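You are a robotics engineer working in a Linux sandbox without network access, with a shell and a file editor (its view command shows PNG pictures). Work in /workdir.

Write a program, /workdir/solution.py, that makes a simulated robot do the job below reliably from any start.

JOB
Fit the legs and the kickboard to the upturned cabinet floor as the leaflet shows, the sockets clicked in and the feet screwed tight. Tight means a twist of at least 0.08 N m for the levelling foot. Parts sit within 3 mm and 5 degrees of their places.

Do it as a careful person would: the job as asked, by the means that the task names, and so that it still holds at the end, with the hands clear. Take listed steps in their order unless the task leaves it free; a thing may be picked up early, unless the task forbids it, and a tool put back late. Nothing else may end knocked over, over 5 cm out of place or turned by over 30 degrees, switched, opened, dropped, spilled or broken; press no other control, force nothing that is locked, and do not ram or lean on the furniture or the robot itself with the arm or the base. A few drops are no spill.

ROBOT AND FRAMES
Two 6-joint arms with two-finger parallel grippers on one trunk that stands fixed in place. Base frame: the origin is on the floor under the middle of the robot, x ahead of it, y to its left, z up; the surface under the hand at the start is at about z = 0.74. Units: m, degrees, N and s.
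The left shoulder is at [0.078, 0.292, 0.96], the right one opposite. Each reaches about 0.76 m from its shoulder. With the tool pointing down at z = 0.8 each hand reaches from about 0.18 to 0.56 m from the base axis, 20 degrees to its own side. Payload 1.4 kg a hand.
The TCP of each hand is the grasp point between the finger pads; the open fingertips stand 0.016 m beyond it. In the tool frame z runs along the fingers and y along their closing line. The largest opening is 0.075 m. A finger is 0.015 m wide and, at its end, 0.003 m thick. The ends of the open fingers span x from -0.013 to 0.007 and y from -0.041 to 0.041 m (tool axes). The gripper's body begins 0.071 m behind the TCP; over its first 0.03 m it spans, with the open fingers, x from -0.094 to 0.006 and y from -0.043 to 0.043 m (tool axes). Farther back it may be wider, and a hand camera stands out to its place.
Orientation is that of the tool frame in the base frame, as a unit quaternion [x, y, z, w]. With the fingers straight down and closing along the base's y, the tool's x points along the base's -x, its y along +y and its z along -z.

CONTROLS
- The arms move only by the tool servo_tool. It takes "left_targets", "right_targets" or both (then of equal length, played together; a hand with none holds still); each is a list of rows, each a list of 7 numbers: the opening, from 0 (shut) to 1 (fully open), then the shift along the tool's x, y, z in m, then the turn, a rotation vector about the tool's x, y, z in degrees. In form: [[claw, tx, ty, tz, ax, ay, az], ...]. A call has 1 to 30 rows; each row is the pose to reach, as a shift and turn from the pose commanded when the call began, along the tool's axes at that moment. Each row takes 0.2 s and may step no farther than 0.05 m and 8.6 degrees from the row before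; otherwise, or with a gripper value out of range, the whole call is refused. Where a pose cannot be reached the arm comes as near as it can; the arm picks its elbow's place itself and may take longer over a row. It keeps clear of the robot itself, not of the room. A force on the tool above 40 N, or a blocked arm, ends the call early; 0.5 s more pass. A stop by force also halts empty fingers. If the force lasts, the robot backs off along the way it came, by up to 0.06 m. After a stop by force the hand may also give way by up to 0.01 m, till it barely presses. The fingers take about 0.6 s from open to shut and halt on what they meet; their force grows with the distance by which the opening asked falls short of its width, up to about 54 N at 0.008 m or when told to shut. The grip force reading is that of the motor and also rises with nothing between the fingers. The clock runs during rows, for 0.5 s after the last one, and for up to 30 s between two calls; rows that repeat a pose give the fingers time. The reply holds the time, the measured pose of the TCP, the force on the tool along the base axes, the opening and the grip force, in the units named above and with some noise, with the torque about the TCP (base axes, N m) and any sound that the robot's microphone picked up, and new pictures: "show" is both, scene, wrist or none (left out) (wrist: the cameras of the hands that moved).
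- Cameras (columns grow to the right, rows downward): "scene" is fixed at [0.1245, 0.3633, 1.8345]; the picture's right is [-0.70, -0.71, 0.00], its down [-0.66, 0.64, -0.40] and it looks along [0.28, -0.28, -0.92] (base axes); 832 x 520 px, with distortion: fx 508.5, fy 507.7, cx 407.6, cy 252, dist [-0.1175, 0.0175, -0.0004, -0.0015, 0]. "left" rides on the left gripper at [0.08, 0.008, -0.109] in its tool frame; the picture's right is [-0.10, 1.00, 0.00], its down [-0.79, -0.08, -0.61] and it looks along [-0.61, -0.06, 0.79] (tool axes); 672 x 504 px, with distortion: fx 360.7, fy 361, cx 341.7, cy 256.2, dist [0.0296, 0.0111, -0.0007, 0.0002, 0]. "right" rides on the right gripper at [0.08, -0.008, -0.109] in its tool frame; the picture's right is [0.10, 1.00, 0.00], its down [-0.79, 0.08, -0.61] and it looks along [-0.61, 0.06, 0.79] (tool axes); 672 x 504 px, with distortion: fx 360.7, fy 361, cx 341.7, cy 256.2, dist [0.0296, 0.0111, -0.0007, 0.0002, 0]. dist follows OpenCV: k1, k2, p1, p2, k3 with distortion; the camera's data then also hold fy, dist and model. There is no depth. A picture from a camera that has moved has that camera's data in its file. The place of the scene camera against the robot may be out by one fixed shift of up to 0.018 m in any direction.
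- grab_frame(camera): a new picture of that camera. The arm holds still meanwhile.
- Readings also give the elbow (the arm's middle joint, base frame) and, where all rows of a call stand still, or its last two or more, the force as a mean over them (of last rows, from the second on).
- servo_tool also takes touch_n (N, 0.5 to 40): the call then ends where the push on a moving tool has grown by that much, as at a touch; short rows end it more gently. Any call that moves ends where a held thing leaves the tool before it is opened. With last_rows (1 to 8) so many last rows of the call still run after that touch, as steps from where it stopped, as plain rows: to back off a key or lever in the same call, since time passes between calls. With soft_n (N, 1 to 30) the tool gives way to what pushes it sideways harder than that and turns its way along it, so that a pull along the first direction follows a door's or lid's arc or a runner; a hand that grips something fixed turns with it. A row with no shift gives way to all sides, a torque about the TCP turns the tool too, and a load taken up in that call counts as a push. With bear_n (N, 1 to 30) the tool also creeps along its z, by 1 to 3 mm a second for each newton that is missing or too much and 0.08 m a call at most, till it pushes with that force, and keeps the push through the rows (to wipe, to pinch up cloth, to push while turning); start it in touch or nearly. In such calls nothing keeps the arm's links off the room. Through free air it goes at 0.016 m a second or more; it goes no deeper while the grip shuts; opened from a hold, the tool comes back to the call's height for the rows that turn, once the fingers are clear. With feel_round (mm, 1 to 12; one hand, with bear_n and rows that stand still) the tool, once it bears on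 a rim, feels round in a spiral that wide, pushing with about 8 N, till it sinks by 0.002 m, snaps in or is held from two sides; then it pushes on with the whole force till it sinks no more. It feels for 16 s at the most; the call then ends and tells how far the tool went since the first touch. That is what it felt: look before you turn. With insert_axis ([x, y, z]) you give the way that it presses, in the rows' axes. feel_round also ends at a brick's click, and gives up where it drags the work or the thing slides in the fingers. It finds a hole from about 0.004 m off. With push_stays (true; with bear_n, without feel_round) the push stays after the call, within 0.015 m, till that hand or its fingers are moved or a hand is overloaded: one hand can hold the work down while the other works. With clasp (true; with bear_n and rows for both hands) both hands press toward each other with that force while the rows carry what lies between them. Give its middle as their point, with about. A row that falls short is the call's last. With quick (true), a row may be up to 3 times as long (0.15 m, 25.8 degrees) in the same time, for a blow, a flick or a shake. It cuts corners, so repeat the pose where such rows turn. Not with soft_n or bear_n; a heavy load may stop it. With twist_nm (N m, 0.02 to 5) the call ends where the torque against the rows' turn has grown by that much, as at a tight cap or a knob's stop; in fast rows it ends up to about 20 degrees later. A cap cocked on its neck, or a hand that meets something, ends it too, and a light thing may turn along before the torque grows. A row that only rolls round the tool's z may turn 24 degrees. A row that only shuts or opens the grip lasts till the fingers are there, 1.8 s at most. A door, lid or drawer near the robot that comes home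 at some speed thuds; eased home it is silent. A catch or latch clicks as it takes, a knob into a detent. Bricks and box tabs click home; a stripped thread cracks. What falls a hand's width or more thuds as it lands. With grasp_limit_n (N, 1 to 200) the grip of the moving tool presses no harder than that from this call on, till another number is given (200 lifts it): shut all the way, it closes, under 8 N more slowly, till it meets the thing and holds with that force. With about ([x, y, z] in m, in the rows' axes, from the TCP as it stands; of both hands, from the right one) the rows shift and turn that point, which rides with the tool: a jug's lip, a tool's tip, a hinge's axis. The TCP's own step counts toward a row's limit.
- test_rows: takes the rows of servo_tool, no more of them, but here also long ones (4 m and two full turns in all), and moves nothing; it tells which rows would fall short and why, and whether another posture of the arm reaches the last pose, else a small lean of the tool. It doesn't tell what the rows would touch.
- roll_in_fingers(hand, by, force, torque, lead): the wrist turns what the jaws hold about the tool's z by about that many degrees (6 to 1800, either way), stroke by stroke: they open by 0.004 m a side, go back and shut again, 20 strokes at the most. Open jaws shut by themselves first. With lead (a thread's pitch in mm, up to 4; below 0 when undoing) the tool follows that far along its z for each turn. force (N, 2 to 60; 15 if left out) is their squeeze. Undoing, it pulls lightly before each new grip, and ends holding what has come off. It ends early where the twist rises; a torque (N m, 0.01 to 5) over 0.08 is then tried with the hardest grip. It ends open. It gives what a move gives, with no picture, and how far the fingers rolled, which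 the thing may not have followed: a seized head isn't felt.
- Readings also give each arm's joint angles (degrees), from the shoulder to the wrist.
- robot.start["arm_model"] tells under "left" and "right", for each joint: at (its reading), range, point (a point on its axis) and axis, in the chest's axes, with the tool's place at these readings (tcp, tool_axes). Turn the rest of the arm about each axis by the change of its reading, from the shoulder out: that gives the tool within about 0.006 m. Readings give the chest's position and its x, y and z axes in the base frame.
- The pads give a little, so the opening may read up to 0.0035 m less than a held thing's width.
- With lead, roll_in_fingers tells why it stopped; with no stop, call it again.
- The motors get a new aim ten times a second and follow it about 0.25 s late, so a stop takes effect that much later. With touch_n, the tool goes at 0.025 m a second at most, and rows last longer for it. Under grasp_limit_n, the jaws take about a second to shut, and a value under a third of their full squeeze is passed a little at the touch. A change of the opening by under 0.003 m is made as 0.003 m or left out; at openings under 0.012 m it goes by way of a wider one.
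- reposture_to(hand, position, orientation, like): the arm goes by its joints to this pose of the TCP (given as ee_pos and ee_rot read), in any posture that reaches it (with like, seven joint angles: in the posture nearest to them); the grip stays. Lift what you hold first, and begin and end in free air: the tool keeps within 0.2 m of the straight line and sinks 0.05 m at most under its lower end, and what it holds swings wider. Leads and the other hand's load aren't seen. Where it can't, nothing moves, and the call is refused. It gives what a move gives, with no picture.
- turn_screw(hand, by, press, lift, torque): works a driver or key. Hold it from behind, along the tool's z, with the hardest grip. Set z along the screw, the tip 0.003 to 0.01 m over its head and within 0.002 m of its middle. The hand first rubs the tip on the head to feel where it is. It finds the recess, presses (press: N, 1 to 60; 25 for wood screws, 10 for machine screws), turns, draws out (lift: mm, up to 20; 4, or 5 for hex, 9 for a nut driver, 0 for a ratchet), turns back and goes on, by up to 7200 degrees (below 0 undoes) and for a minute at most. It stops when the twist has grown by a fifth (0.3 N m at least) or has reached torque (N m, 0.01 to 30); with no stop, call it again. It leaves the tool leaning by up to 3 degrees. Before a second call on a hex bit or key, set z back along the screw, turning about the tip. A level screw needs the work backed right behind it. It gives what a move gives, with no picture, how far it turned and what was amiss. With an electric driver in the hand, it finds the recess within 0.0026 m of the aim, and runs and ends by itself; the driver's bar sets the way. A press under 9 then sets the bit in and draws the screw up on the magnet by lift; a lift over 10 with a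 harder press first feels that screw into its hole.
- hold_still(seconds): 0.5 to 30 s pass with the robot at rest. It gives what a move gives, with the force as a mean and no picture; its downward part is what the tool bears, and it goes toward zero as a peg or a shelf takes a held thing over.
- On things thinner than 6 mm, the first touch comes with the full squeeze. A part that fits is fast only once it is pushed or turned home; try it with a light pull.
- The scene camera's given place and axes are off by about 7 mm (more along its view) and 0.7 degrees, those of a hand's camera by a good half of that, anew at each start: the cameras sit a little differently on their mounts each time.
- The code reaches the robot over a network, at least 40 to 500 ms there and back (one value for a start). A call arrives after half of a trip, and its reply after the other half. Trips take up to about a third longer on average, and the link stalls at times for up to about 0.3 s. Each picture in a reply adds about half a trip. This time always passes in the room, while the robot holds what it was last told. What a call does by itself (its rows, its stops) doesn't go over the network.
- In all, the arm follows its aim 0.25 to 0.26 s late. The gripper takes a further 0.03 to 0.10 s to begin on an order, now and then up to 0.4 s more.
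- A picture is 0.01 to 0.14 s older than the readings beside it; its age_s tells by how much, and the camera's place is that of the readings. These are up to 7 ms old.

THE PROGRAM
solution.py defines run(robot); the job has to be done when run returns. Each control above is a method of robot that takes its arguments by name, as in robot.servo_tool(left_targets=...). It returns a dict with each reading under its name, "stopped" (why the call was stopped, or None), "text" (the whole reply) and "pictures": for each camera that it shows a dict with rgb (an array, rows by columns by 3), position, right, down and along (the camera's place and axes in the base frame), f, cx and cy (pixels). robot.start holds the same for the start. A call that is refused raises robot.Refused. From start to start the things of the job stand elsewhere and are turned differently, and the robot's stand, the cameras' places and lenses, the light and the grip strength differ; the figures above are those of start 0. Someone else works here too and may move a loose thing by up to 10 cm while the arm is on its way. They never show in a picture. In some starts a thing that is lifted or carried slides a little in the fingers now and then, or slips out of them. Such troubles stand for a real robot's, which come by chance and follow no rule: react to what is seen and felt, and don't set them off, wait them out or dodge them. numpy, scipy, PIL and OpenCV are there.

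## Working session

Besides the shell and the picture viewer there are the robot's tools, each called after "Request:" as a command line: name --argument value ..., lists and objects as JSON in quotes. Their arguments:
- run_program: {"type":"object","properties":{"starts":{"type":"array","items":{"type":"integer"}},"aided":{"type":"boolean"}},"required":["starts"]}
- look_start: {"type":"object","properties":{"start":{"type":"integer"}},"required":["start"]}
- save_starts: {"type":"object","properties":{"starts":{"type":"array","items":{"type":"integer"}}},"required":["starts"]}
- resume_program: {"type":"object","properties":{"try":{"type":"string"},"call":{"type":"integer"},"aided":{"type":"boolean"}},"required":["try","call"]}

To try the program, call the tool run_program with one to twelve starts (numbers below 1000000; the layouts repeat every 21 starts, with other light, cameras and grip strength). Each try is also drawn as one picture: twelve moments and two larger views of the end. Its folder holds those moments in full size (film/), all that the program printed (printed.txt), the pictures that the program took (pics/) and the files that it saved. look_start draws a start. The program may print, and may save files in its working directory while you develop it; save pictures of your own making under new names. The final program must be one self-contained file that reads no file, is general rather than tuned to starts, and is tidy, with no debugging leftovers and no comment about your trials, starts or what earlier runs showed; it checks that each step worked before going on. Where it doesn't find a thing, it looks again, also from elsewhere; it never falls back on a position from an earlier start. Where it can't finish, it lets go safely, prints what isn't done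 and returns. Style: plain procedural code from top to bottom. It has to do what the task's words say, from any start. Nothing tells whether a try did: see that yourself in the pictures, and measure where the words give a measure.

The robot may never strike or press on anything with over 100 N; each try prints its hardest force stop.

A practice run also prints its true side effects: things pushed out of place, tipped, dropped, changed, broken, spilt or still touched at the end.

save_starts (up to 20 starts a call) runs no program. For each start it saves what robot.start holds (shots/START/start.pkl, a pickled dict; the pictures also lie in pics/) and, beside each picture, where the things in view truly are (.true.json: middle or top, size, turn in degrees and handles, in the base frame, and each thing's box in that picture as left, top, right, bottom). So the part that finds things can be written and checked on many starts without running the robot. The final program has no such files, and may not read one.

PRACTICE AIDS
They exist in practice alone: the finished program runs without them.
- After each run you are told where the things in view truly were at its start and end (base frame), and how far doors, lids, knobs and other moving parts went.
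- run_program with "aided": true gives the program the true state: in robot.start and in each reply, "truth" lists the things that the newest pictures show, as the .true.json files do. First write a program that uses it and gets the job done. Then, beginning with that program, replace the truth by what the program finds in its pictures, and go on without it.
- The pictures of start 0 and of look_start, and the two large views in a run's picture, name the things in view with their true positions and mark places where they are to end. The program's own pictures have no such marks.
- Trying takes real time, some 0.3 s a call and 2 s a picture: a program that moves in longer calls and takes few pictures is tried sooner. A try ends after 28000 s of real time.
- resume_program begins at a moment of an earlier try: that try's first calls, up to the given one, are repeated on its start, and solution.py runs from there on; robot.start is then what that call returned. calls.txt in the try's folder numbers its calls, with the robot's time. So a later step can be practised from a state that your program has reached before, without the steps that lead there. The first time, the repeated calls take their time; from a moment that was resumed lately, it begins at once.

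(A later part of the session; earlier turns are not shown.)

```bash
cd /workdir; cat src/p20_vision.py
```

```text
# ---------------------------------------------------------------- edge fitting

# Nominal colours, as parts of the floor's white; a pair of them gives the channel of an edge.
COLOURS = np.array([[0.78, 0.67, 0.48], [0.18, 0.18, 0.19], [0.5, 0.52, 0.55], [1.0, 1.0, 1.0],
                    [0.52, 0.64, 0.54], [0.85, 0.62, 0.42], [0.03, 0.03, 0.03], [0.3, 0.26, 0.2],
                    [0.2, 0.2, 0.2], [0.6, 0.5, 0.35]])


def edge_channels():
    """Per pair (inside, outside) the mix of colours that rises outward, or zeros."""
    table = np.zeros((len(COLOURS), len(COLOURS), 3))
    for a, b in ((BLACK, TOP), (BLACK, WHITE), (BLACK, GREEN), (BLACK, WOOD), (BLACK, GREY),
                 (BLACK, RIM), (VOID, BLACK), (HOLE, WHITE), (HOLE, WOOD),
                 (TOP, WHITE), (RIM, WHITE), (WOOD, WHITE), (HAND, WHITE), (HAND, TOP),
                 (HAND, GREEN), (HAND, WOOD), (HAND, RIM)):
        table[a, b] = unit(COLOURS[b] - COLOURS[a])
    for a in (GREY, GREEN):
        for b in (TOP, WOOD, RIM):
            table[a, b] = (1.6, 0.0, -1.5) if a == GREY else (2.0, -1.7, 0.0)
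    table[GREY, GREEN] = (-1.0, 2.0, -1.0)
    table[GREY, WHITE] = (2.5, 0.3, -2.3)
    table[GREEN, WHITE] = (1.6, -2.6, 1.0)
    return table - table.transpose(1, 0, 2)


CHANNELS = edge_channels()


def make_view(picture, pose, white):
    return {"rgb": picture["rgb"], "white": np.float32(white), "pose": pose,
            "f": np.array([picture["f"], picture.get("fy", picture["f"])]),
            "centre": np.array([picture["cx"], picture["cy"]]),
            "dist": np.array(picture.get("dist", np.zeros(5)), float), "own": []}


def colours_of(view):
    """The view's picture, as parts of the floor's white."""
    return cv2.transform(view["rgb"].astype(np.float32), np.diag(1 / view["white"]))


def to_pixels(view, xy):
    k1, k2, p1, p2, k3 = view["dist"]
    x, y = xy[..., 0], xy[..., 1]
    r = np.minimum(x * x + y * y, 2.0)
    gain = 1 + r * (k1 + r * (k2 + r * k3))
    bent = np.stack([x * gain + 2 * p1 * x * y + p2 * (r + 2 * x * x),
                     y * gain + 2 * p2 * x * y + p1 * (r + 2 * y * y)], -1)
    return bent * view["f"] + view["centre"]


def project(view, points):
    local = apply(inverse(view["pose"]), points)
    return to_pixels(view, local[..., :2] / np.maximum(local[..., 2:], 1e-3))


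def to_rays(view, pixels):
    lens = np.array([[view["f"][0], 0, view["centre"][0]], [0, view["f"][1], view["centre"][1]],
                     [0, 0, 1]])
    xy = cv2.undistortPoints(np.array(pixels, float).reshape(-1, 1, 2), lens, view["dist"])[:, 0]
    return np.c_[xy, np.ones(len(xy))] @ view["pose"][:3, :3].T


def on_level(view, pixels, height):
    rays = to_rays(view, pixels)
    eye = view["pose"][:3, 3]
    return eye + rays * (height - eye[2]) / np.minimum(rays[:, 2:], -1e-3)


def inside_picture(view, pixels, margin):
    rows, columns = view["rgb"].shape[:2]
    return ((pixels > margin) & (pixels < np.array([columns, rows]) - 1 - margin)).all(-1)


def cast(view, things, xy):
    """Material, depth and index of the thing that each ray meets first."""
    rays = np.c_[xy, np.ones(len(xy))]
    depth = np.full(len(rays), np.inf)
    material = np.full(len(rays), TOP)
    owner = np.full(len(rays), -1)
    ways = unit(rays)
    for index, thing in enumerate(things):
        pose = inverse(view["pose"]) @ thing["pose"]
        for piece in SHAPES[thing["kind"]]:
            middle = apply(pose, piece["middle"])
            along = ways @ middle
            near = np.nonzero((middle @ middle - along ** 2 < piece["radius"] ** 2)
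                              & (along > -piece["radius"]))[0]
            if not len(near):
                continue
            normals = piece["planes"][:, :3] @ pose[:3, :3].T
            slope = rays[near] @ normals.T
            slope[np.abs(slope) < 1e-12] = 1e-12
            reach = (normals @ pose[:3, 3] - piece["planes"][:, 3]) / slope
            enter = np.where(slope < 0, reach, -np.inf).max(1)
            leave = np.where(slope > 0, reach, np.inf).min(1)
            enter -= 0.004 * (piece["material"] == VOID) * (enter < leave)
            hit = (enter < leave) & (enter > 0) & (enter < depth[near])
            depth[near[hit]], material[near[hit]] = enter[hit], piece["material"]
            owner[near[hit]] = index
    return material, depth, owner


def outline(view, things, spacing):
    """Points on the outlines of the things' pieces (camera frame), and outward normals."""
    points, normals = [np.zeros((0, 3))], [np.zeros((0, 2))]
    for thing in things:
        pose = inverse(view["pose"]) @ thing["pose"]
        eye = inverse(pose)[:3, 3]
        for piece in SHAPES[thing["kind"]]:
            if not piece["traced"]:
                continue
            facing = piece["faces"][:, :3] @ eye + piece["faces"][:, 3] > 0
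            rim = facing[piece["between"][:, 0]] != facing[piece["between"][:, 1]]
            ends = apply(pose, piece["edges"][rim])
            ends = ends[ends[:, :, 2].max(1) > 0.03]
            if not len(ends):
                continue
            length = np.linalg.norm(ends[:, 1] - ends[:, 0], axis=1)
            total = np.r_[0, np.cumsum(length)]
            middle = apply(pose, piece["middle"])
            gap = spacing * np.linalg.norm(middle) / view["f"][0] * piece["sparse"]
            marks = np.arange(gap / 2, total[-1], gap)
            which = np.searchsorted(total, marks) - 1
            way = ends[which, 1] - ends[which, 0]
            spot = ends[which, 0] + way * ((marks - total[which]) / length[which])[:, None]
            plane = np.cross(spot, way)
            plane *= -np.sign(plane @ middle)[:, None]
            ahead = spot[:, 2] > 0.03
            points.append(spot[ahead])
            normals.append(unit(plane[ahead, :2]))
    return np.vstack(points), np.vstack(normals)


def visible_edges(view, things, others, reach, spacing=3.0):
    """Outline points that show a colour step: base frame place, normal and channel of each."""
    points, normals = outline(view, things, spacing)
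    xy = points[:, :2] / points[:, 2:]
    keep = (np.abs(xy) < 1.3).all(1) & inside_picture(view, to_pixels(view, xy), reach + 3)
    points, normals, xy = points[keep], normals[keep], xy[keep]
    scene = things + others + view["own"]
    offsets = np.array([-1.0, 1.5, 3.0, -3.0 - reach, 3.0 + reach]) / view["f"][0]
    probes = (xy[None] + offsets[:, None, None] * normals[None]).reshape(-1, 2)
    material, depth, owner = (a.reshape(5, -1) for a in cast(view, scene, probes))
    channel = CHANNELS[material[0], material[1]]
    keep = (owner[0] >= 0) & (owner[0] < len(things)) & channel.any(1)
    keep &= (material[1] == material[2]) & (depth[0] > points[:, 2] - 0.02)
    keep &= (depth[1] > points[:, 2] - 0.004) | (owner[1] == owner[0])
    keep &= ~((material == HAND) & (material[0] != HAND)).any(0)
    return apply(view["pose"], points[keep]), normals[keep], channel[keep]


def find_steps(view, points, normals, channel, reach):
    """How far along its normal each edge lies in the picture (pixels), and its strength."""
    ticks = np.arange(-reach - 3, reach + 3.01, 0.5)
    across = normals[:, ::-1] * (1, -1)
    line = project(view, points)[:, None] + ticks[None, :, None] * normals[:, None]
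    picture, profile = colours_of(view), 0
    for side in (-1.0, 0.0, 1.0):
        spots = (line + side * across[:, None]).astype(np.float32)
        profile = profile + cv2.remap(picture, spots[..., 0], spots[..., 1], cv2.INTER_LINEAR,
                                      borderMode=cv2.BORDER_REPLICATE) / 3
    slope = ndimage.gaussian_filter1d((profile * channel[:, None]).sum(2), 1.6, order=1) * 2
    peak = (slope[:, 6:-6] >= slope[:, 5:-7]) & (slope[:, 6:-6] > slope[:, 7:-5])
    score = slope[:, 6:-6] * peak * np.exp(-0.5 * (ticks[6:-6] / reach) ** 2)
    best = score.argmax(1) + 6
    rows = np.arange(len(best))
    before, at, after = slope[rows, best - 1], slope[rows, best], slope[rows, best + 1]
    fine = np.clip((after - before) / np.maximum(2 * (2 * at - before - after), 1e-9), -1, 1)
    return ticks[best] + 0.5 * fine, np.where(score.max(1) > 0, at, 0.0)


def edge_rows(view, points, normals, origin):
    """Pixels along each normal per shift and turn of the points about the origin."""
    local = apply(inverse(view["pose"]), points)
    xy = local[:, :2] / local[:, 2:]
    pull = np.c_[normals, -(normals * xy).sum(1)] * view["f"][0] / local[:, 2:]
    pull = pull @ view["pose"][:3, :3].T
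    return np.c_[pull, np.cross(points - origin, pull)]


def fit_edges(views, things, others, slack, reaches=(10, 5, 3, 2), centre=None, spacing=3.0):
    """Move the things as one until their outlines lie on the pictures' edges.

    slack gives the deviations allowed from centre (left out: the first thing's pose). The result
    holds the first thing's pose, the information on it, the number of edges that should show, and
    the share and count of them that agree.
    """
    pose = things[0]["pose"]
    centre = pose if centre is None else centre
    prior = np.diag(1 / np.asarray(slack) ** 2)
    result = {"pose": pose, "info": np.zeros((6, 6)), "share": 0.0, "count": 0, "edges": 0}
    for reach in reaches:
        change = pose @ inverse(things[0]["pose"])
        placed = [{"kind": t["kind"], "pose": change @ t["pose"]} for t in things]
        terms = []
        for view in views:
            points, normals, channel = visible_edges(view, placed, others, reach, spacing)
            if len(points):
                miss, strength = find_steps(view, points, normals, channel, reach)
                terms.append(np.c_[edge_rows(view, points, normals, pose[:3, 3]), miss,
                                   np.clip(strength / 0.012 - 0.3, 0, 1)])
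        if sum(map(len, terms)) < 8:
            continue
        terms = np.vstack(terms)
        rows, miss, clear = terms[:, :6], terms[:, 6], terms[:, 7]
        back, step = step_between(pose, centre), np.zeros(6)
        for width in np.geomspace(reach, max(0.12 * reach, 0.35), 6):
            weight = clear / (1 + ((miss - rows @ step) / width) ** 2) ** 2
            info = (rows.T * weight) @ rows / max(0.7, 0.15 * reach) ** 2
            pull = rows.T @ (weight * miss) / max(0.7, 0.15 * reach) ** 2
            step = np.linalg.solve(info + prior, pull + prior @ back)
        pose = moved(pose, step)
        agree = (np.abs(miss - rows @ step) < 0.9) & (clear > 0.3)
        result = {"pose": pose, "info": info, "share": agree.mean(), "count": int(agree.sum()),
                  "edges": len(agree)}
    return result
```

```bash
cd /workdir; cat src/p30_arm.py src/p40_moving.py
```

```text
# ---------------------------------------------------------------- arm geometry

SHOULDER = {hand: np.array([0.06, 0.3 * SIDE[hand], 0.9599]) for hand in HANDS}
LOWEST = np.array([-100, -50, 24, -84, 6, -114]) * DEG
HIGHEST = np.array([125, 114, 168, 84, 174, 114]) * DEG
MIDWAY = np.array([20, 30, 90, 40, 90, 0]) * DEG
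DOWN = np.diag([-1.0, 1.0, -1.0])
# Carries poses as an arm reads them to where they are; the robot doesn't stand quite level.
STANCE = {hand: np.eye(4) for hand in HANDS}


def chain(hand, q):
    """Tool pose, joint places and joint axes; q may hold many postures."""
    side, q = SIDE[hand], np.asarray(q)
    base = STANCE[hand][:3, :3] @ rot_z(-side * q[..., 0])
    upper = base @ rot_y(q[..., 1])
    fore = upper @ rot_y(q[..., 2] - np.pi / 2)
    wrist = fore @ rot_y(q[..., 3])
    swung = wrist @ rot_z(side * (q[..., 4] - np.pi / 2))
    rolled = swung @ rot_x(-side * q[..., 5])
    links = [0 * base[..., 0], 0.02 * base[..., 0], 0.264 * upper[..., 2],
             fore @ (0.245, 0, 0.06), 0.074 * wrist[..., 0], 0 * base[..., 0]]
    places = apply(STANCE[hand], SHOULDER[hand]) + np.cumsum(np.stack(links, -2), -2)
    axes = np.stack([-side * base[..., 2], base[..., 1], base[..., 1], base[..., 1],
                     side * wrist[..., 2], -side * swung[..., 0]], -2)
    tool = frame(rolled @ rot_y(np.pi / 2), places[..., 5, :] + rolled @ (0.1663, 0, -0.044))
    return tool, places, axes


def tool_at(hand, q):
    return chain(hand, q)[0]


def jacobian(hand, q, point=None):
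    tool, places, axes = chain(hand, q)
    return np.vstack([np.cross(axes, (tool[:3, 3] if point is None else point) - places).T, axes.T])


def joints_for(hand, tool):
    """The posture for each tool pose; the elbow comes out straight where it is too far."""
    tool = inverse(STANCE[hand]) @ tool
    side, turn = SIDE[hand], tool[..., :3, :3]
    centre = tool[..., :3, 3] - turn @ (0.044, 0, 0.1663) - SHOULDER[hand]
    bearing = np.arctan2(centre[..., 1], centre[..., 0])
    local = rot_z(-bearing) @ turn
    dip = wrap(np.arctan2(-local[..., 2, 2], local[..., 0, 2]) - np.pi / 2) + np.pi / 2
    swing = np.arcsin(np.clip(local[..., 1, 2], -1, 1))
    rest = rot_z(-swing) @ rot_y(-dip) @ local
    roll = np.arctan2(rest[..., 2, 1], rest[..., 1, 1])
    out = np.hypot(centre[..., 0], centre[..., 1]) - 0.02 - 0.074 * np.cos(dip)
    up = centre[..., 2] + 0.074 * np.sin(dip)
    upper, fore = 0.264, np.hypot(0.245, 0.06)
    bend = np.arccos(np.clip((out ** 2 + up ** 2 - upper ** 2 - fore ** 2) / (2 * upper * fore),
                             -1, 1))
    lift = np.arctan2(out, up) - np.arctan2(fore * np.sin(bend), upper + fore * np.cos(bend))
    elbow = bend + np.arctan2(0.06, 0.245)
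    return np.stack([-side * bearing, lift, elbow, dip - lift - elbow + np.pi / 2,
                     np.pi / 2 + side * swing, -side * roll], -1)


def leeway(q):
    """The angle that is left to the nearest joint limit."""
    return np.minimum(q - LOWEST, HIGHEST - q).min(-1)


def bearing_of(hand, point):
    away = point - SHOULDER[hand]
    return np.arctan2(away[..., 1], away[..., 0])


def hand_turn(yaw, pitch, lean=0.0):
    """Fingers down, pitched away from the camera's side, then turned about the vertical."""
    return rot_z(yaw) @ rot_y(-np.asarray(pitch)) @ rot_x(lean) @ DOWN


def weight_torques(hand, q):
    tool, places, axes = chain(hand, q)
    middles = (places[..., 1:4, :] + places[..., 2:5, :]) / 2
    masses = [(1.47, middles[..., 0, :], 2), (0.98, middles[..., 1, :], 3),
              (0.47, middles[..., 2, :], 4), (1.0, places[..., 5, :] + 0.07 * tool[..., :3, 2], 6)]
    return sum((np.cross(point[..., None, :] - places, -9.8 * mass * UP) * axes).sum(-1)
               * (np.arange(6) < carriers) for mass, point, carriers in masses)


# An arm's errors: joint offsets, the camera's seat, sag per N m, joint gains, and its stance.
ERRORS = np.r_[np.zeros(12), np.array([0, 0.02, 0.12, 0.4, 0.15, 0]) * DEG, np.zeros(11)]
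ERROR_SPREAD = np.r_[np.full(6, 1.6 * DEG), spread(3, 0.6),
                     np.array([0.01, 0.03, 0.1, 0.3, 0.5, 0.01]) * DEG, np.full(6, 0.003),
                     0.002, 0.002, 0.004, 0.6 * DEG, 0.9 * DEG]
PLAY = np.array([0.15, 0.02, 0.0, 0.09, 0.13, 0.07]) * DEG


def joint_error(hand, q, way, errors):
    """True minus read joint angles; way tells to which side each motor pulls."""
    return (errors[:6] + errors[12:18] * weight_torques(hand, q) + errors[18:24] * (q - MIDWAY)
            - PLAY * way)


def stance_of(hand, errors):
    return moved(frame(place=SHOULDER[hand]), np.r_[errors[24:], 0]) @ frame(place=-SHOULDER[hand])


# ---------------------------------------------------------------- moving

WORLD = {}
ARMS = {}
STIFFNESS = np.array([80.0, 80.0, 80.0, 12.0, 10.0, 10.0])
FRICTION = np.array([0.42, 1.35, 1.05, 1.05, 0.95, 0.68]) * DEG
RUN_UP = np.array([1.0, 1.8, 1.5, -3.0, 1.6, 1.3]) * DEG
STRAIGHT = 42 * DEG
WIDEST = 0.075
BOARD_WEIGHT = 3.2


def picture_pose(picture):
    turn = Rotation.from_matrix(np.c_[picture["right"], picture["down"], picture["along"]])
    return frame(turn.as_matrix(), picture["position"])


def read_joints(hand, reply):
    """The joint readings, sharpened by the finer reading of the tool's pose."""
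    q = np.array(reply[hand + "_joint angles"])[[0, 1, 3, 4, 5, 6]] * DEG
    read = STANCE[hand] @ frame(Rotation.from_quat(reply[hand + "_ee_rot"]).as_matrix(),
                                reply[hand + "_ee_pos"])
    scale = spread(0.1, 0.08)
    rows = np.vstack([jacobian(hand, q) / scale[:, None], np.eye(6) / (0.04 * DEG)])
    misses = np.r_[step_between(tool_at(hand, q), read) / scale, np.zeros(6)]
    return q + np.linalg.lstsq(rows, misses, rcond=None)[0]


def begin(robot):
    WORLD.update(robot=robot, reply=robot.start, things=[], sightings=[], sounds="", floor=None,
                 views=[], failed=[], plan={}, known=False, ground=None, slack=0.0,
                 random=np.random.default_rng(0),
                 white={hand: np.full(3, 180.0) for hand in HANDS})
    for hand in HANDS:
        STANCE[hand] = np.eye(4)
        q = read_joints(hand, robot.start)
        ARMS[hand] = {
            "q": q, "aim": q, "sure": False, "way": np.zeros(6), "claw": 1.0, "held": None,
            "opening": WIDEST, "errors": ERRORS.copy(), "calibrated": False,
            "drag": np.c_[np.zeros(6), FRICTION],
            "doubt": np.tile(np.diag([0.7, 0.2]) ** 2, (6, 1, 1)),
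            "picture": robot.start["pictures"][hand],
            "seat": inverse(tool_at(hand, q)) @ picture_pose(robot.start["pictures"][hand])}


def burden(hand, q):
    """How far the weight of the board, if the hand holds it, bends each joint."""
    held = ARMS[hand]["held"]
    if not held or held["thing"]["kind"] != "board":
        return np.zeros(6)
    middle = apply(tool_at(hand, q) @ held["grip"], 0.055 * UP)
    return jacobian(hand, q, middle)[2] * BOARD_WEIGHT / STIFFNESS


def note(reply):
    """Take over the readings of a reply."""
    WORLD["reply"] = reply
    WORLD["sounds"] += str(reply.get("heard") or "")
    for hand, arm in ARMS.items():
        arm["q"] = read_joints(hand, reply)
        arm["opening"] = reply[hand + "_opening"]
        lag = arm["aim"] - arm["q"] - arm["drag"][:, 0] - burden(hand, arm["q"])
        arm["way"] = np.tanh(3 * lag / FRICTION)
    return reply


def posture(hand):
    """The true joint angles."""
    arm = ARMS[hand]
    return arm["q"] + joint_error(hand, arm["q"], arm["way"], arm["errors"])


def tool_now(hand):
    return tool_at(hand, posture(hand))


def as_read(hand, q, way=0.0):
    errors = ARMS[hand]["errors"]
    return q - joint_error(hand, q - errors[:6], way, errors)


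def row_lengths(hand, postures):
    """The length of each step between postures, in rows at full speed."""
    tools = tool_at(hand, postures)
    steps = step_between(tools[:-1], tools[1:])
    return np.maximum(np.linalg.norm(steps[:, :3], axis=1) / 0.042,
                      np.linalg.norm(steps[:, 3:], axis=1) / (7.5 * DEG))


def rows_through(hand, aims):
    """The aims with as many more between them as the robot needs."""
    rows = []
    for last, aim in zip([ARMS[hand]["aim"]] + aims, aims):
        size = 4 * row_lengths(hand, np.linspace(last, aim, 5)).max()
        rows += list(np.linspace(last, aim, int(size) + 2)[1:])
    return rows


def paced(hand, path, paces):
    """Postures, one a row, along a path; they keep under its paces, start gently and end gently."""
    along = np.r_[0, np.cumsum(row_lengths(hand, path) + 1e-9)]
    limits = np.ones(len(path)) * paces
    limits[[0, -1]] = np.minimum(limits[[0, -1]], 0.15)
    speeds = np.sqrt((limits ** 2 + 0.4 * np.abs(along[:, None] - along)).min(1))
    times = np.r_[0, np.cumsum(2 * np.diff(along) / (speeds[1:] + speeds[:-1]))]
    ticks = np.linspace(0, times[-1], int(times[-1]) + 2)[1:]
    return np.column_stack([np.interp(ticks, times, angles) for angles in path.T])


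def send(hand, aims, claw=None, **options):
    """Play joint aims, one a row.

    The robot's own aim isn't sure after a stop, a nearly straight elbow or a joint at its limit.
    """
    arm = ARMS[hand]
    arm["claw"] = arm["claw"] if claw is None else float(np.clip(claw, 0, 1))
    aims = np.clip(aims, LOWEST - np.array([3, 3, 6, 3, 3, 3]) * DEG, HIGHEST + 3 * DEG)
    arm["sure"] &= aims[:, 2].min() > STRAIGHT and leeway(aims).min() > 0
    while len(aims):
        steps = inverse(tool_at(hand, arm["aim"])) @ tool_at(hand, aims[:30])
        turns = vector_of(steps[:, :3, :3]) / DEG
        count = np.cumprod(np.linalg.norm(turns, axis=1) < 90).sum()
        rows = np.c_[np.full(len(steps), arm["claw"]), steps[:, :3, 3], turns][:count]
        extra = {key: value for key, value in options.items() if key != "show" or count == len(aims)}
        reply = WORLD["robot"].servo_tool(**{hand + "_targets": rows.tolist()}, **extra)
        arm["aim"], aims = aims[count - 1], aims[count:]
        if reply["stopped"]:
            arm["aim"], arm["sure"] = read_joints(hand, reply), False
            return note(reply)
        note(reply)
        if any(key.startswith(hand + " hand out of reach") for key in reply):
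            far = row_lengths(hand, np.array([arm["q"], arm["aim"]]))[0] > 0.75
            arm["aim"] = arm["q"]
            reply = dict(take_aim(hand), stopped="out of reach" if far else None, pictures={})
            if far:
                return reply
            aims = np.array(rows_through(hand, list(aims)))
    return reply


def friction_share(hand, q):
    """The friction in the second joint grows with its load."""
    return np.where(np.arange(6) == 1, 0.3 + 0.085 * np.abs(weight_torques(hand, q)), 1.0)


def learn_drag(hand, before, sides):
    """Update the sag and friction of the joints that were just driven to these sides."""
    arm = ARMS[hand]
    went = (arm["q"] - before) * sides / DEG
    lag = arm["aim"] - arm["q"] - burden(hand, arm["q"])
    for j in np.nonzero(sides)[0]:
        doubt = arm["doubt"][j] + np.diag([0.04, 0.005])
        row = np.array([1.0, sides[j] * friction_share(hand, arm["q"])[j]])
        miss = lag[j] - row @ arm["drag"][j]
        if went[j] > 0.35 or miss * sides[j] > 0:
            gain = doubt @ row / (row @ doubt @ row + 0.3 ** 2)
            arm["drag"][j] += gain * miss
            doubt = doubt - np.outer(gain, row @ doubt)
        arm["drag"][j, 1] = np.clip(arm["drag"][j, 1], 0.5 * FRICTION[j], 1.6 * FRICTION[j])
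        arm["doubt"][j] = doubt


def follow(hand, postures, claw=None, load=0.0, rest=1, **options):
    """Move through true postures, one a row, leading each joint by its friction.

    load holds joint torques to add; rest is the number of rows for which the last one is kept.
    """
    arm = ARMS[hand]
    last, way, aims = posture(hand), np.zeros(6), []
    for q in np.atleast_2d(postures):
        moves = np.abs(q - last) > 0.1 * DEG
        way = np.where(moves, np.sign(q - last), way)
        side = np.where(way != 0, way, arm["way"])
        friction = arm["drag"][:, 1] * friction_share(hand, q) * (side + way) / 2
        aims.append(as_read(hand, q, side) + arm["drag"][:, 0] + friction + load / STIFFNESS
                    + burden(hand, q))
        last = np.where(moves, q, last)
    rest += 3 * (aims[-1][2] < STRAIGHT)
    return send(hand, np.array(rows_through(hand, aims) + aims[-1:] * rest), claw, **options)


def sweep(hand, postures, pace, **options):
    """Move smoothly through postures."""
    return follow(hand, paced(hand, filled([posture(hand), *postures]), pace), **options)


def filled(postures):
    """The postures with more between them, in small steps."""
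    return np.vstack([np.linspace(a, b, int(np.abs(a - b).max() / (2 * DEG)) + 2)
                      for a, b in zip(postures, postures[1:])])


def glide(hand, goal, pace=0.3, **options):
    """Move the tool along the straight way to a pose."""
    start = tool_now(hand)
    poses = [moved(start, part * step_between(start, goal)) for part in np.linspace(0, 1, 7)[1:]]
    return sweep(hand, joints_for(hand, np.array(poses)), pace, **options)


def run_in(hand, q, joints=1.0, **options):
    """Come down to a posture with a run-up for the joints; from rest they would jump."""
    start = q - joints * RUN_UP
    if not ARMS[hand]["sure"]:
        take_aim(hand)
    unhindered(hand, sweep(hand, [start], 0.25))
    before = ARMS[hand]["q"]
    reply = unhindered(hand, follow(hand, np.linspace(start, q, 6)[1:], rest=2, **options))
    if q[2] > 34 * DEG:
        learn_drag(hand, before, np.sign(joints * RUN_UP))
    return reply


def trim(hand, point, miss, **options):
    """Make up for a level miss of a point by the wrist alone, which stops more exactly."""
    q = posture(hand)
    q[3:5] -= np.linalg.solve(jacobian(hand, q, point)[:2, 3:5], miss[:2])
    return run_in(hand, q, np.array([0, 0, 0, 0.6, 1, 0]), **options)


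def relax(hand, **options):
    """Stop pushing."""
    return follow(hand, posture(hand), **options)


def set_claw(hand, opening, rows=4, **options):
    return send(hand, np.array([ARMS[hand]["aim"]] * rows), opening / WIDEST, **options)


def take_aim(hand):
    """Give the arm a known aim again, where it stands."""
    arm, robot = ARMS[hand], WORLD["robot"]
    aim = arm["q"] + arm["drag"][:, 0] + burden(hand, arm["q"])
    tool = inverse(STANCE[hand]) @ tool_at(hand, aim)
    try:
        reply = robot.reposture_to(hand=hand, position=tool[:3, 3].tolist(),
                                   orientation=Rotation.from_matrix(tool[:3, :3]).as_quat().tolist(),
                                   like=np.insert(aim / DEG, 2, 0).tolist())
    except robot.Refused:
        dbg("take_aim refused", (aim / DEG).round())  #D
        return WORLD["reply"]
    dbg("resync", hand[0], ((arm["aim"] - aim) / DEG).round(1), ((read_joints(hand, reply) - arm["q"]) / DEG).round(1))  #D
    arm["aim"], arm["sure"] = aim, True
    return note(reply)
```

```bash
cd /workdir; cat src/p45_clearance.py src/p50_calibration.py
```

```text
# ---------------------------------------------------------------- keeping clear

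# What each thing takes up, in mm: middle, half sizes, and whether it is round about z.
BULK = {
    "socket": [((0, 0, 8), (29, 29, 8), False), ((0, 0, 27), (23, 23, 11), True)],
    "leg": [((0, 0, 47.5), (16, 16, 47.5), True)],
    "foot": [((0, 0, 15), (10, 10, 15), True), ((0, 0, 39), (17, 17, 9), True),
             ((0, 0, 56), (27, 27, 8), True)],
    "clip": [((0, 0, 8), (21, 21, 8), True), ((0, 29, 8), (10, 10, 8), False)],
    "floor": [((0, 0, -8), (170, 120, 8), False)],
    "board": [((0, 0, 57.5), (170, 8, 57.5), False), ((-115, -12, 38), (15, 5, 16), False),
              ((115, -12, 38), (15, 5, 16), False)],
    "stand": [((0, 0, 15), (69, 30, 15), False)],
    "block": [((0, 0, 21), (78, 78, 21), False)],
    "leaflet": [((0, 0, z + 19), (215, 97 - 0.36 * z, 19), False) for z in range(0, 265, 38)],
    "trunk": [((40, 0, 800), (146, 456, 58), False), ((-20, 0, 1300), (75, 75, 500), True)],
    "shoulders": [((60, y, 900), (72, 72, 120), True) for y in (-300, 300)],
}
TRUNK = {"kind": "trunk", "pose": np.eye(4)}


def finger_balls():
    balls = []
    for z, far, radius in ((14, -10, 2), (7, -13, 2), (0, -18, 2.5), (-8, -25, 3.5), (-17, -33, 5),
                           (-28, -42, 7), (-42, -55, 10), (-58, -85, 11)):
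        for x in np.linspace(7 - radius, far + radius, int(-far / (6 + radius)) + 2):
            balls.append((x, radius, z, radius))
    return np.array(balls) * MM


FINGER_BALLS = finger_balls()
BODY_BALLS = MM * np.array(
    [(x, y, -82, 14) for x in (-80, -56, -32, -8) for y in (-32, -11, 11, 32)]
    + [(-44, 0, -120, 34), (-44, 0, -160, 38), (15, 0, -125, 8), (35, 0, -122, 8),
       (55, 0, -119, 8)]
    + [(x, y, z, radius) for x, z, radius in ((78, -118, 12), (88, -137, 18)) for y in (-6, 6)])


def skin(kind):
    """Points on a thing's surface."""
    points = []
    for middle, half, round_ in BULK[kind]:
        if round_:
            points.append(middle + prism(circle(half[0], 12), -half[2], half[2]))
            points.append(middle + layers((circle(half[0], 12), 0)))
        else:
            points.append(np.add(middle, box(*(np.linspace(-h, h, int(h / 12) + 2) for h in half))))
    return np.vstack(points) * MM


SKINS = {kind: skin(kind) for kind in ("socket", "leg", "foot", "clip", "board")}


def distance_to(thing, points):
    back, shape = inverse(thing["pose"]) / MM, np.shape(points)[:-1]
    local = (back[:3, :3] @ np.reshape(points, (-1, 3)).T + back[:3, 3:]).astype(np.float32)
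    nearest = np.inf
    for middle, half, round_ in BULK[thing["kind"]]:
        x, y, z = (np.abs(row - at) for row, at in zip(local, middle))
        out = [np.sqrt(x * x + y * y) - half[0]] if round_ else [x - half[0], y - half[1]]
        out.append(z - half[2])
        nearest = np.minimum(nearest, np.sqrt(sum(np.maximum(way, 0) ** 2 for way in out))
                             + np.minimum(np.maximum.reduce(out), 0))
    return nearest.reshape(shape) * MM


def hand_balls(opening):
    finger = FINGER_BALLS + (0, opening / 2, 0, 0)
    return np.vstack([finger, finger * (1, -1, 1, 1), BODY_BALLS])


def arm_balls(hand, q):
    """Middles and radii of balls that cover the arm's links."""
    places = chain(hand, q)[1]
    spots = [(1, 0.5, 0.045), (1, 1.0, 0.06), (2, 0.25, 0.05), (2, 0.5, 0.04), (2, 0.75, 0.04),
             (2, 1.0, 0.045), (3, 0.6, 0.05)]
    middles = [places[..., j, :] * (1 - part) + places[..., j + 1, :] * part for j, part, _ in spots]
    return np.stack(middles, -2), np.array([radius for _, _, radius in spots])


def gaps(middles, radii, things, table=True):
    """The least distance of each row of balls from the things; far ones aren't measured.

    A thing marked as tippy has a margin round it, and beyond that its distance counts by half.
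    """
    gap = (middles[..., 2] - radii).min(-1) - TABLE if table else np.ones(middles.shape[:-2])
    centres = (middles[:, 0] + middles[:, -1]) / 2
    size = np.sqrt(((middles - centres[:, None]) ** 2 @ np.ones(3)).max(-1)) + radii.max()
    for thing in things:
        margin, care = (0.005, 2) if thing.get("tippy") else (0, 1)
        near = distance_to(thing, centres) - size - margin < np.clip(gap * care, 0, 0.06)
        if near.any():
            apart = (distance_to(thing, middles[near]) - radii).min(-1) - margin
            gap[near] = np.min([gap[near], apart, apart / care], 0)
    return gap


def obstacles(*but):
    held = [arm["held"]["thing"] for arm in ARMS.values() if arm["held"]]
    return [t for t in WORLD["things"] if not any(t is other for other in list(but) + held)]


def drawn(*but):
    """The things that show in pictures, and aren't held."""
    return obstacles(*but) + [TRUNK]


def other_hand(hand):
    return HANDS[hand == "left"]


def clearance(hand, postures, opening, things, load=np.zeros((0, 4))):
    """For each posture, how clear the arm is of the things, and of the robot by its readings."""
    balls, things = np.vstack([hand_balls(opening), load]), things + [TRUNK]
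    gap = np.minimum(gaps(apply(tool_at(hand, postures), balls[:, :3]), balls[:, 3], things),
                     gaps(*arm_balls(hand, postures), things))
    postures = as_read(hand, postures)
    own, sizes = arm_balls(hand, postures)
    middles = apply(tool_at(hand, postures), balls[:, :3])
    body = [{"kind": kind, "pose": STANCE[hand]} for kind in ("trunk", "shoulders")]
    upper = np.sqrt((middles - own[:, :1]) ** 2 @ np.ones(3)) - balls[:, 3] - 0.055
    return gap, np.min([gaps(middles, balls[:, 3], body, False) - 0.004, upper.min(-1),
                        gaps(own, sizes, body[:1], False)], 0)


def load_balls(hand):
    """Points that cover what the hand holds, as balls."""
    held = ARMS[hand]["held"]
    points = apply(held["grip"], SKINS[held["thing"]["kind"]]) if held else np.zeros((0, 3))
    return np.c_[points, np.zeros(len(points))]


def rough_balls(hand, q):
    """A few balls that cover the whole arm."""
    balls = MM * np.array([(-10, 0, -10, 50), (-44, 0, -75, 75), (-44, 0, -150, 45),
                           (30, 0, -120, 20), (80, 0, -114, 25)])
    return np.vstack([np.column_stack(arm_balls(hand, q)),
                      np.c_[apply(tool_at(hand, q), balls[:, :3]), balls[:, 3]]])


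def room(hand, postures):
    """For each posture, how clear the arm and its load are of the things and the robot."""
    postures, opening = np.atleast_2d(postures), ARMS[hand]["opening"]
    held = ARMS[other_hand(hand)]["held"]
    loads = [dict(held["thing"], pose=part_now(other_hand(hand)))] if held else []
    gap = np.minimum(*clearance(hand, postures, opening, obstacles() + loads, load_balls(hand)))
    balls = np.vstack([hand_balls(opening), load_balls(hand)])
    own, sizes = arm_balls(hand, postures)
    middles = np.concatenate([apply(tool_at(hand, postures), balls[:, :3]), own], -2)
    for *middle, radius in rough_balls(other_hand(hand), posture(other_hand(hand))):
        apart = np.linalg.norm(middles - middle, axis=-1) - np.r_[balls[:, 3], sizes] - radius
        gap = np.minimum(gap, apart.min(-1) - 0.01)
    return gap


def way_room(hand, postures):
    """What room a way has to spare; near its ends it needs no more than they have."""
    path = filled(postures)
    gap = room(hand, path)
    places = tool_at(hand, path)[:, :3, 3]
    wanted, needed = 0.03, 0.012
    for end in (0, -1):
        apart = np.linalg.norm(places - places[end], axis=1) + 0.1 * np.abs(path - path[end]).max(1)
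        wanted = np.minimum(wanted, gap[end] - 0.003 + 0.25 * apart)
        needed = np.minimum(needed, gap[end] - 0.006 + 0.06 * apart)
    return (gap - wanted).min() if (gap > needed).all() else -np.inf


def lifted(hand, q, height):
    """The posture that has the hand and its load above that height, tipped as little as it can."""
    tool, _, axes = chain(hand, q)
    balls = np.vstack([hand_balls(ARMS[hand]["opening"]), load_balls(hand)])
    outward = np.cross(axes[1], UP)
    for tip, back in sorted(product(range(0, 50, 4), range(0, 30, 2)), key=lambda c: c[0] + 3 * c[1]):
        pose = moved(tool, np.r_[-0.01 * back * outward, -tip * DEG * axes[1]])
        rise = height - (apply(pose, balls[:, :3])[:, 2] - balls[:, 3]).min()
        if rise <= 0 and not tip and not back:
            return q
        higher = joints_for(hand, shifted(pose, max(rise, 0) * UP))
        if leeway(higher) > min(leeway(q), 0):
            return higher
    return q


def way_out(hand, q, height):
    """The clearest way from a posture up to a height: at once, or drawn back first."""
    tool = tool_at(hand, q)
    inward = unit((SHOULDER[hand] - tool[:3, 3]) * (1, 1, 0))
    shifts = np.array([0 * UP, 0.03 * UP, -0.05 * tool[:3, 2], 0.03 * unit(UP + inward)])
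    best, most = [q], -np.inf
    for back in joints_for(hand, shifted(tool, shifts)):
        if most < 0 and leeway(back) > min(leeway(q), 0) - 2 * DEG:
            way = [q, back, lifted(hand, back, height)]
            best, most = max((best, most), (way, way_room(hand, way)), key=lambda pair: pair[1])
    return best


def ways_to(hand, goal):
    """Ways worth trying: over all that may stand on the table, unless the goal is near."""
    start, ends = posture(hand), []
    if np.abs(step_between(*tool_at(hand, np.array([start, goal]))) / spread(120, 25)).max() < 1:
        yield [start, goal]
    for height in (0.87, 0.9, 0.93, 0.97, 1.02):
        first, last = way_out(hand, start, height), way_out(hand, goal, height)[::-1]
        ends.append((first, last))
        yield first + last
        yield first + [lifted(hand, (first[-1] + last[0]) / 2, height)] + last
    for first, last in ends * 14:
        between = np.array([first[-1], last[0]]) + WORLD["random"].normal(0, 18 * DEG, (2, 6))
        yield first + list(np.clip(between, LOWEST, HIGHEST)) + last


def plan_way(hand, goal):
    """Postures that lead to the goal, raised as far as the things on the way need it."""
    best, most = None, -np.inf
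    for tried, way in enumerate(ways_to(hand, goal)):
        spare = way_room(hand, way)
        if spare > most:
            best, most = way, spare
        if most > -0.0004 * tried:
            break
    return best


def unhindered(hand, reply):
    if reply["stopped"]:
        raise RuntimeError("the %s arm was stopped: %s" % (hand, reply["stopped"]))
    return reply


def travel(hand, goal, pace=0.9, **options):
    """Go to a posture by a clear way, the slower the less room it has."""
    way = plan_way(hand, goal)
    if way is None:
        raise RuntimeError("the %s arm has no clear way" % hand)
    path = filled(way)
    paces = np.clip(room(hand, path) / 0.065, 0.2, pace)
    return unhindered(hand, follow(hand, paced(hand, path, paces), **options))


def park(hand):
    goal = np.array([-35, -25, 75, 60, 90, 0]) * DEG
    if np.abs(posture(hand) - goal).max() > 6 * DEG:
        travel(hand, goal)


# ---------------------------------------------------------------- the floor, and calibration by it

FLOOR_TOP = TABLE + 0.016
SEATS = np.array([(-115, -75, 0), (115, -75, 0), (-115, 52, 0), (115, 52, 0)]) * MM
HOLES = np.array([seat + (x * MM, y * MM, 0) for seat in SEATS for x, y in PEGS])


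def camera_at(hand, q, way, errors):
    tool = inverse(STANCE[hand]) @ tool_at(hand, q + joint_error(hand, q, way, errors))
    return stance_of(hand, errors) @ tool @ frame(turn_of(errors[9:12]), errors[6:9]) @ ARMS[hand]["seat"]


def place_view(view):
    """Put a hand camera's view where the present calibration has it."""
    hand, errors = view["hand"], ARMS[view["hand"]]["errors"]
    view["pose"] = camera_at(hand, view["q"], view["way"], errors)
    view["tool"] = tool_at(hand, view["q"] + joint_error(hand, view["q"], view["way"], errors))
    view["own"] = hand_things(view["tool"], view["opening"]) + view["beside"]
    return view


def arm_things(hand):
    """Shapes that cover an arm in the other hand's pictures."""
    balls = rough_balls(hand, posture(hand))
    return hand_things(tool_now(hand), ARMS[hand]["opening"]) + [
        {"kind": "link", "pose": frame(place=ball[:3])} for ball in np.delete(balls, 7, 0)]


def hand_view(hand, reply=None):
    """The view in a reply, or a new one."""
    pictures = reply["pictures"] if reply else {}
    if hand not in pictures:
        pictures = WORLD["robot"].grab_frame(camera=hand)["pictures"]
    arm = ARMS[hand]
    view = make_view(pictures[hand], None, WORLD["white"][hand])
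    q = joints_for(hand, STANCE[hand] @ picture_pose(pictures[hand]) @ inverse(arm["seat"]))
    return place_view(dict(view, hand=hand, q=q, way=arm["way"], opening=arm["opening"],
                           beside=arm_things(other_hand(hand))))


def view_from(hand, q):
    """The view that a posture would give, without a new picture."""
    view = make_view(ARMS[hand]["picture"], None, WORLD["white"][hand])
    return place_view(dict(view, hand=hand, q=as_read(hand, q), way=0.0,
                           opening=ARMS[hand]["opening"], beside=arm_things(other_hand(hand))))


def floor_things(pose):
    return [{"kind": "floor", "pose": pose}] + [
        {"kind": "holes", "pose": pose @ frame(place=seat)} for seat in SEATS]


def dark_dots(view, height, radius):
    """Pixels of the dark dots that could be round holes of that radius at that height."""
    grey = cv2.GaussianBlur(colours_of(view).mean(2), (0, 0), 0.7)
    size = 2 * int(radius * view["f"][0] / (view["pose"][2, 3] - height) * 1.6) + 7
    ground = cv2.morphologyEx(grey, cv2.MORPH_CLOSE,
                              cv2.getStructuringElement(cv2.MORPH_ELLIPSE, (size, size)))
    _, _, stats, middles = cv2.connectedComponentsWithStats((grey < 0.72 * ground).astype(np.uint8))
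    rays = to_rays(view, middles)
    depth = (view["pose"][2, 3] - height) / np.maximum(-rays[:, 2], 0.05)
    area = np.pi * (radius * view["f"][0] / depth) ** 2 * np.maximum(-rays[:, 2], 0.05)
    filled = stats[:, 4] > 0.4 * stats[:, 2] * stats[:, 3]
    return middles[filled & (stats[:, 4] > 0.3 * area) & (stats[:, 4] < 2.5 * area)]


def floor_guesses(view):
    """Floor poses that would explain the holes in a view, the likeliest first."""
    pixels = dark_dots(view, FLOOR_TOP, 0.0047)
    if len(pixels) < 6:
        return []
    dots = on_level(view, pixels, FLOOR_TOP)
    first, second = np.nonzero(np.triu(np.abs(cdist(dots, dots) - 0.0566) < 0.008))
    middles = (dots[first] + dots[second]) / 2
    middles = middles[(np.abs(cdist(middles, dots) - 0.0283) < 0.005).sum(1) >= 3]
    found = {}
    for (a, b), (k, l) in product(combinations(middles, 2), permutations(SEATS, 2)):
        if abs(np.linalg.norm(a - b) / np.linalg.norm(k - l) - 1) < 0.12:
            turn = rot_z(np.arctan2(*(b - a)[1::-1]) - np.arctan2(*(l - k)[1::-1]))
            pose = frame(turn, (a + b) / 2 - turn @ (k + l) / 2)
            apart = cdist(apply(pose, HOLES), dots)
            holes = np.nonzero(apart.min(1) < 0.014)[0]
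            if len(holes) >= 6:
                found[tuple(zip(holes, apart.argmin(1)[holes]))] = pose
    guesses = []
    for pairs in sorted(found, key=len, reverse=True)[:6]:
        holes, seen = np.array(pairs).T
        pose = found[pairs]
        for width in (8, 4, 2, 1, 1):
            points = apply(pose, HOLES[holes])
            miss = pixels[seen] - project(view, points)
            weight = np.tile(1 / (1 + (miss ** 2).sum(1) / width ** 2), 2)
            rows = np.vstack([edge_rows(view, points, np.tile(normal, (len(points), 1)), pose[:3, 3])
                              for normal in np.eye(2)])
            pose = moved(pose, np.linalg.solve((rows.T * weight) @ rows
                                               + np.diag(spread(10, 2) ** -2),
                                               rows.T @ (weight * miss.T.ravel())))
        guesses.append(pose)
    return guesses


def sight_floor(view):
    """The floor's fit in a view: from where it is known to be, else from its holes."""
    others = drawn(WORLD["floor"])
    if WORLD["floor"]:
        fit = fit_edges([view], floor_things(WORLD["floor"]["pose"]), others, spread(15, 2), (8, 4, 2, 2))
        if fit["share"] > 0.7 and fit["count"] > 80:
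            return fit
    fits = [fit_edges([view], floor_things(guess), others, spread(15, 2), (8, 4, 2))
            for guess in floor_guesses(view)]
    fits = [fit for fit in fits if fit["share"] > 0.58 and fit["count"] > 60]
    return max(fits, key=lambda fit: fit["count"] * fit["share"], default=None)


def balance_white(view, pose):
    """Scale a camera's colours so that the floor comes out white."""
    spots = apply(pose, box(np.linspace(-0.16, 0.16, 17), np.linspace(-0.11, 0.11, 12), [0]))
    pixels = project(view, spots)
    pixels = pixels[inside_picture(view, pixels, 2)].astype(int)
    colours = view["rgb"][pixels[:, 1], pixels[:, 0]]
    level = colours.sum(1)
    white = np.median(colours[level >= np.percentile(level, 60)], 0)
    view["white"] = WORLD["white"][view["hand"]] = np.float32(white)


def add_sighting(view, fit):
    """Keep where the floor puts the camera, and how sure that is."""
    arm = fit["pose"][:3, 3] - view["pose"][:3, 3]
    carry = np.block([[np.eye(3), np.cross(arm, np.eye(3)).T], [np.zeros((3, 3)), np.eye(3)]])
    doubt = carry @ np.linalg.inv(fit["info"] / 4 + np.diag(spread(50, 10) ** -2)) @ carry.T
    rows = jacobian(view["hand"], view["q"], view["pose"][:3, 3])
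    doubt += rows @ rows.T * (0.06 * DEG) ** 2 + np.diag(spread(0.2, 0.03) ** 2)
    WORLD["sightings"].append({
        "hand": view["hand"], "q": view["q"], "way": view["way"],
        "camera": inverse(fit["pose"]) @ view["pose"],
        "weight": np.linalg.cholesky(np.linalg.inv(doubt)).T})


def calibrate():
    """Fit both arms' errors and the floor's place to all sightings."""
    start = WORLD["floor"]["pose"]
    count = len(ERRORS)
    groups = [(hand, k * count, {key: np.array([s[key] for s in WORLD["sightings"]
                                                 if s["hand"] == hand])
                                 for key in ("q", "way", "camera", "weight")})
              for k, hand in enumerate(HANDS)]

    def floor_of(x):
        return frame(rot_z(yaw_of(start) + 0.1 * x[-1]),
                     (*(start[:2, 3] + 0.1 * x[-3:-1]), FLOOR_TOP))

    def misses(x):
        parts = [x]
        for hand, at, seen in groups:
            if len(seen["q"]):
                cameras = camera_at(hand, seen["q"], seen["way"],
                                    ERRORS + ERROR_SPREAD * x[at:at + count])
                miss = (seen["weight"] @ step_between(cameras, floor_of(x) @ seen["camera"])[..., None])
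                parts.append((miss / (1 + (miss ** 2).sum(1, keepdims=True) / 40) ** 0.35).ravel())
        return np.concatenate(parts)

    x = np.concatenate([(ARMS[hand]["errors"] - ERRORS) / ERROR_SPREAD for hand in HANDS]
                       + [np.zeros(3)])
    x = least_squares(misses, x, method="lm", max_nfev=12 * len(x), xtol=1e-4, ftol=1e-4).x
    for hand, at, _ in groups:
        ARMS[hand]["errors"] = ERRORS + ERROR_SPREAD * x[at:at + count]
        STANCE[hand] = stance_of(hand, ARMS[hand]["errors"])
    move_floor(floor_of(x))


def move_floor(pose):
    change = pose @ inverse(WORLD["floor"]["pose"])
    for thing in WORLD["things"]:
        if "seat" in thing:
            thing["pose"] = change @ thing["pose"]
    WORLD["floor"]["pose"] = pose


def know_floor(view, fit):
    """Begin with a level floor where a first view has it."""
    eye, place = view["pose"][:3, 3], fit["pose"][:3, 3]
    place = eye + (place - eye) * (FLOOR_TOP - eye[2]) / (place[2] - eye[2])
    WORLD["floor"] = {"kind": "floor", "pose": frame(rot_z(yaw_of(fit["pose"])), place)}
    WORLD["things"].append(WORLD["floor"])


def lookouts(hand, point, distances, count):
    """Random postures from which the camera has the point, or one each, clear of the fingers."""
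    random = WORLD["random"]
    turns = hand_turn(bearing_of(hand, point) + random.uniform(-80, 80, count) * DEG,
                      random.uniform(-35, 70, count) * DEG, random.uniform(-35, 35, count) * DEG)
    spots = np.c_[random.uniform(-0.3, 0.3, count), random.uniform(-0.42, -0.15, count),
                  np.ones(count)]
    spots = apply(ARMS[hand]["seat"], unit(spots) * random.uniform(*distances, (count, 1)))
    postures = joints_for(hand, frame(turns, point - (turns @ spots[..., None])[..., 0]))
    return postures[leeway(postures) > 3 * DEG]


def high_and_clear(hand, postures, height):
    """Those postures that keep the hand above all that may stand on the table."""
    tips = apply(tool_at(hand, postures), hand_balls(WIDEST)[:, :3])
    postures = postures[(tips[..., 2] - 0.8 * np.maximum(tips[..., 0] - 0.55, 0)).min(1) > height]
    postures = postures[postures[:, 2] > 38 * DEG]
    return postures[room(hand, postures) > 0.04]


def calibration_tour(hand, count=12):
    """Look at the floor from postures that differ as much as they can."""
    middle = WORLD["floor"]["pose"][:3, 3] if WORLD["floor"] else np.array([0.38, 0.06, FLOOR_TOP])
    postures = high_and_clear(hand, lookouts(hand, middle, (0.28, 0.42), 4000), 0.935)
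    postures = postures[tool_at(hand, postures)[:, 2, 2] < -np.cos(50 * DEG)]
    scale = np.array([3.0, 1.5, 1.0, 1.0, 1.5, 0.7])
    chosen = [np.argmin(np.abs((postures - np.median(postures, 0)) * scale).sum(1))]
    while len(chosen) < count:
        chosen.append(np.argmax(cdist(postures * scale, postures[chosen] * scale).min(1)))
    todo, seen = list(postures[chosen]), 0
    while todo:
        near = int(np.argmin([np.abs(q - posture(hand)).sum() for q in todo])) if seen else 0
        view = hand_view(hand, travel(hand, todo.pop(near), rest=2, show="wrist"))
        fit = sight_floor(view)
        if fit is None:
            continue
        if not WORLD["floor"]:
            know_floor(view, fit)
        if not seen:
            balance_white(view, fit["pose"])
        seen += 1
        add_sighting(view, fit)
        calibrate()
        WORLD["views"].append(view)
    if seen < count // 2:
        raise RuntimeError("the %s camera doesn't find the cabinet floor" % hand)
    ARMS[hand]["calibrated"] = True
```

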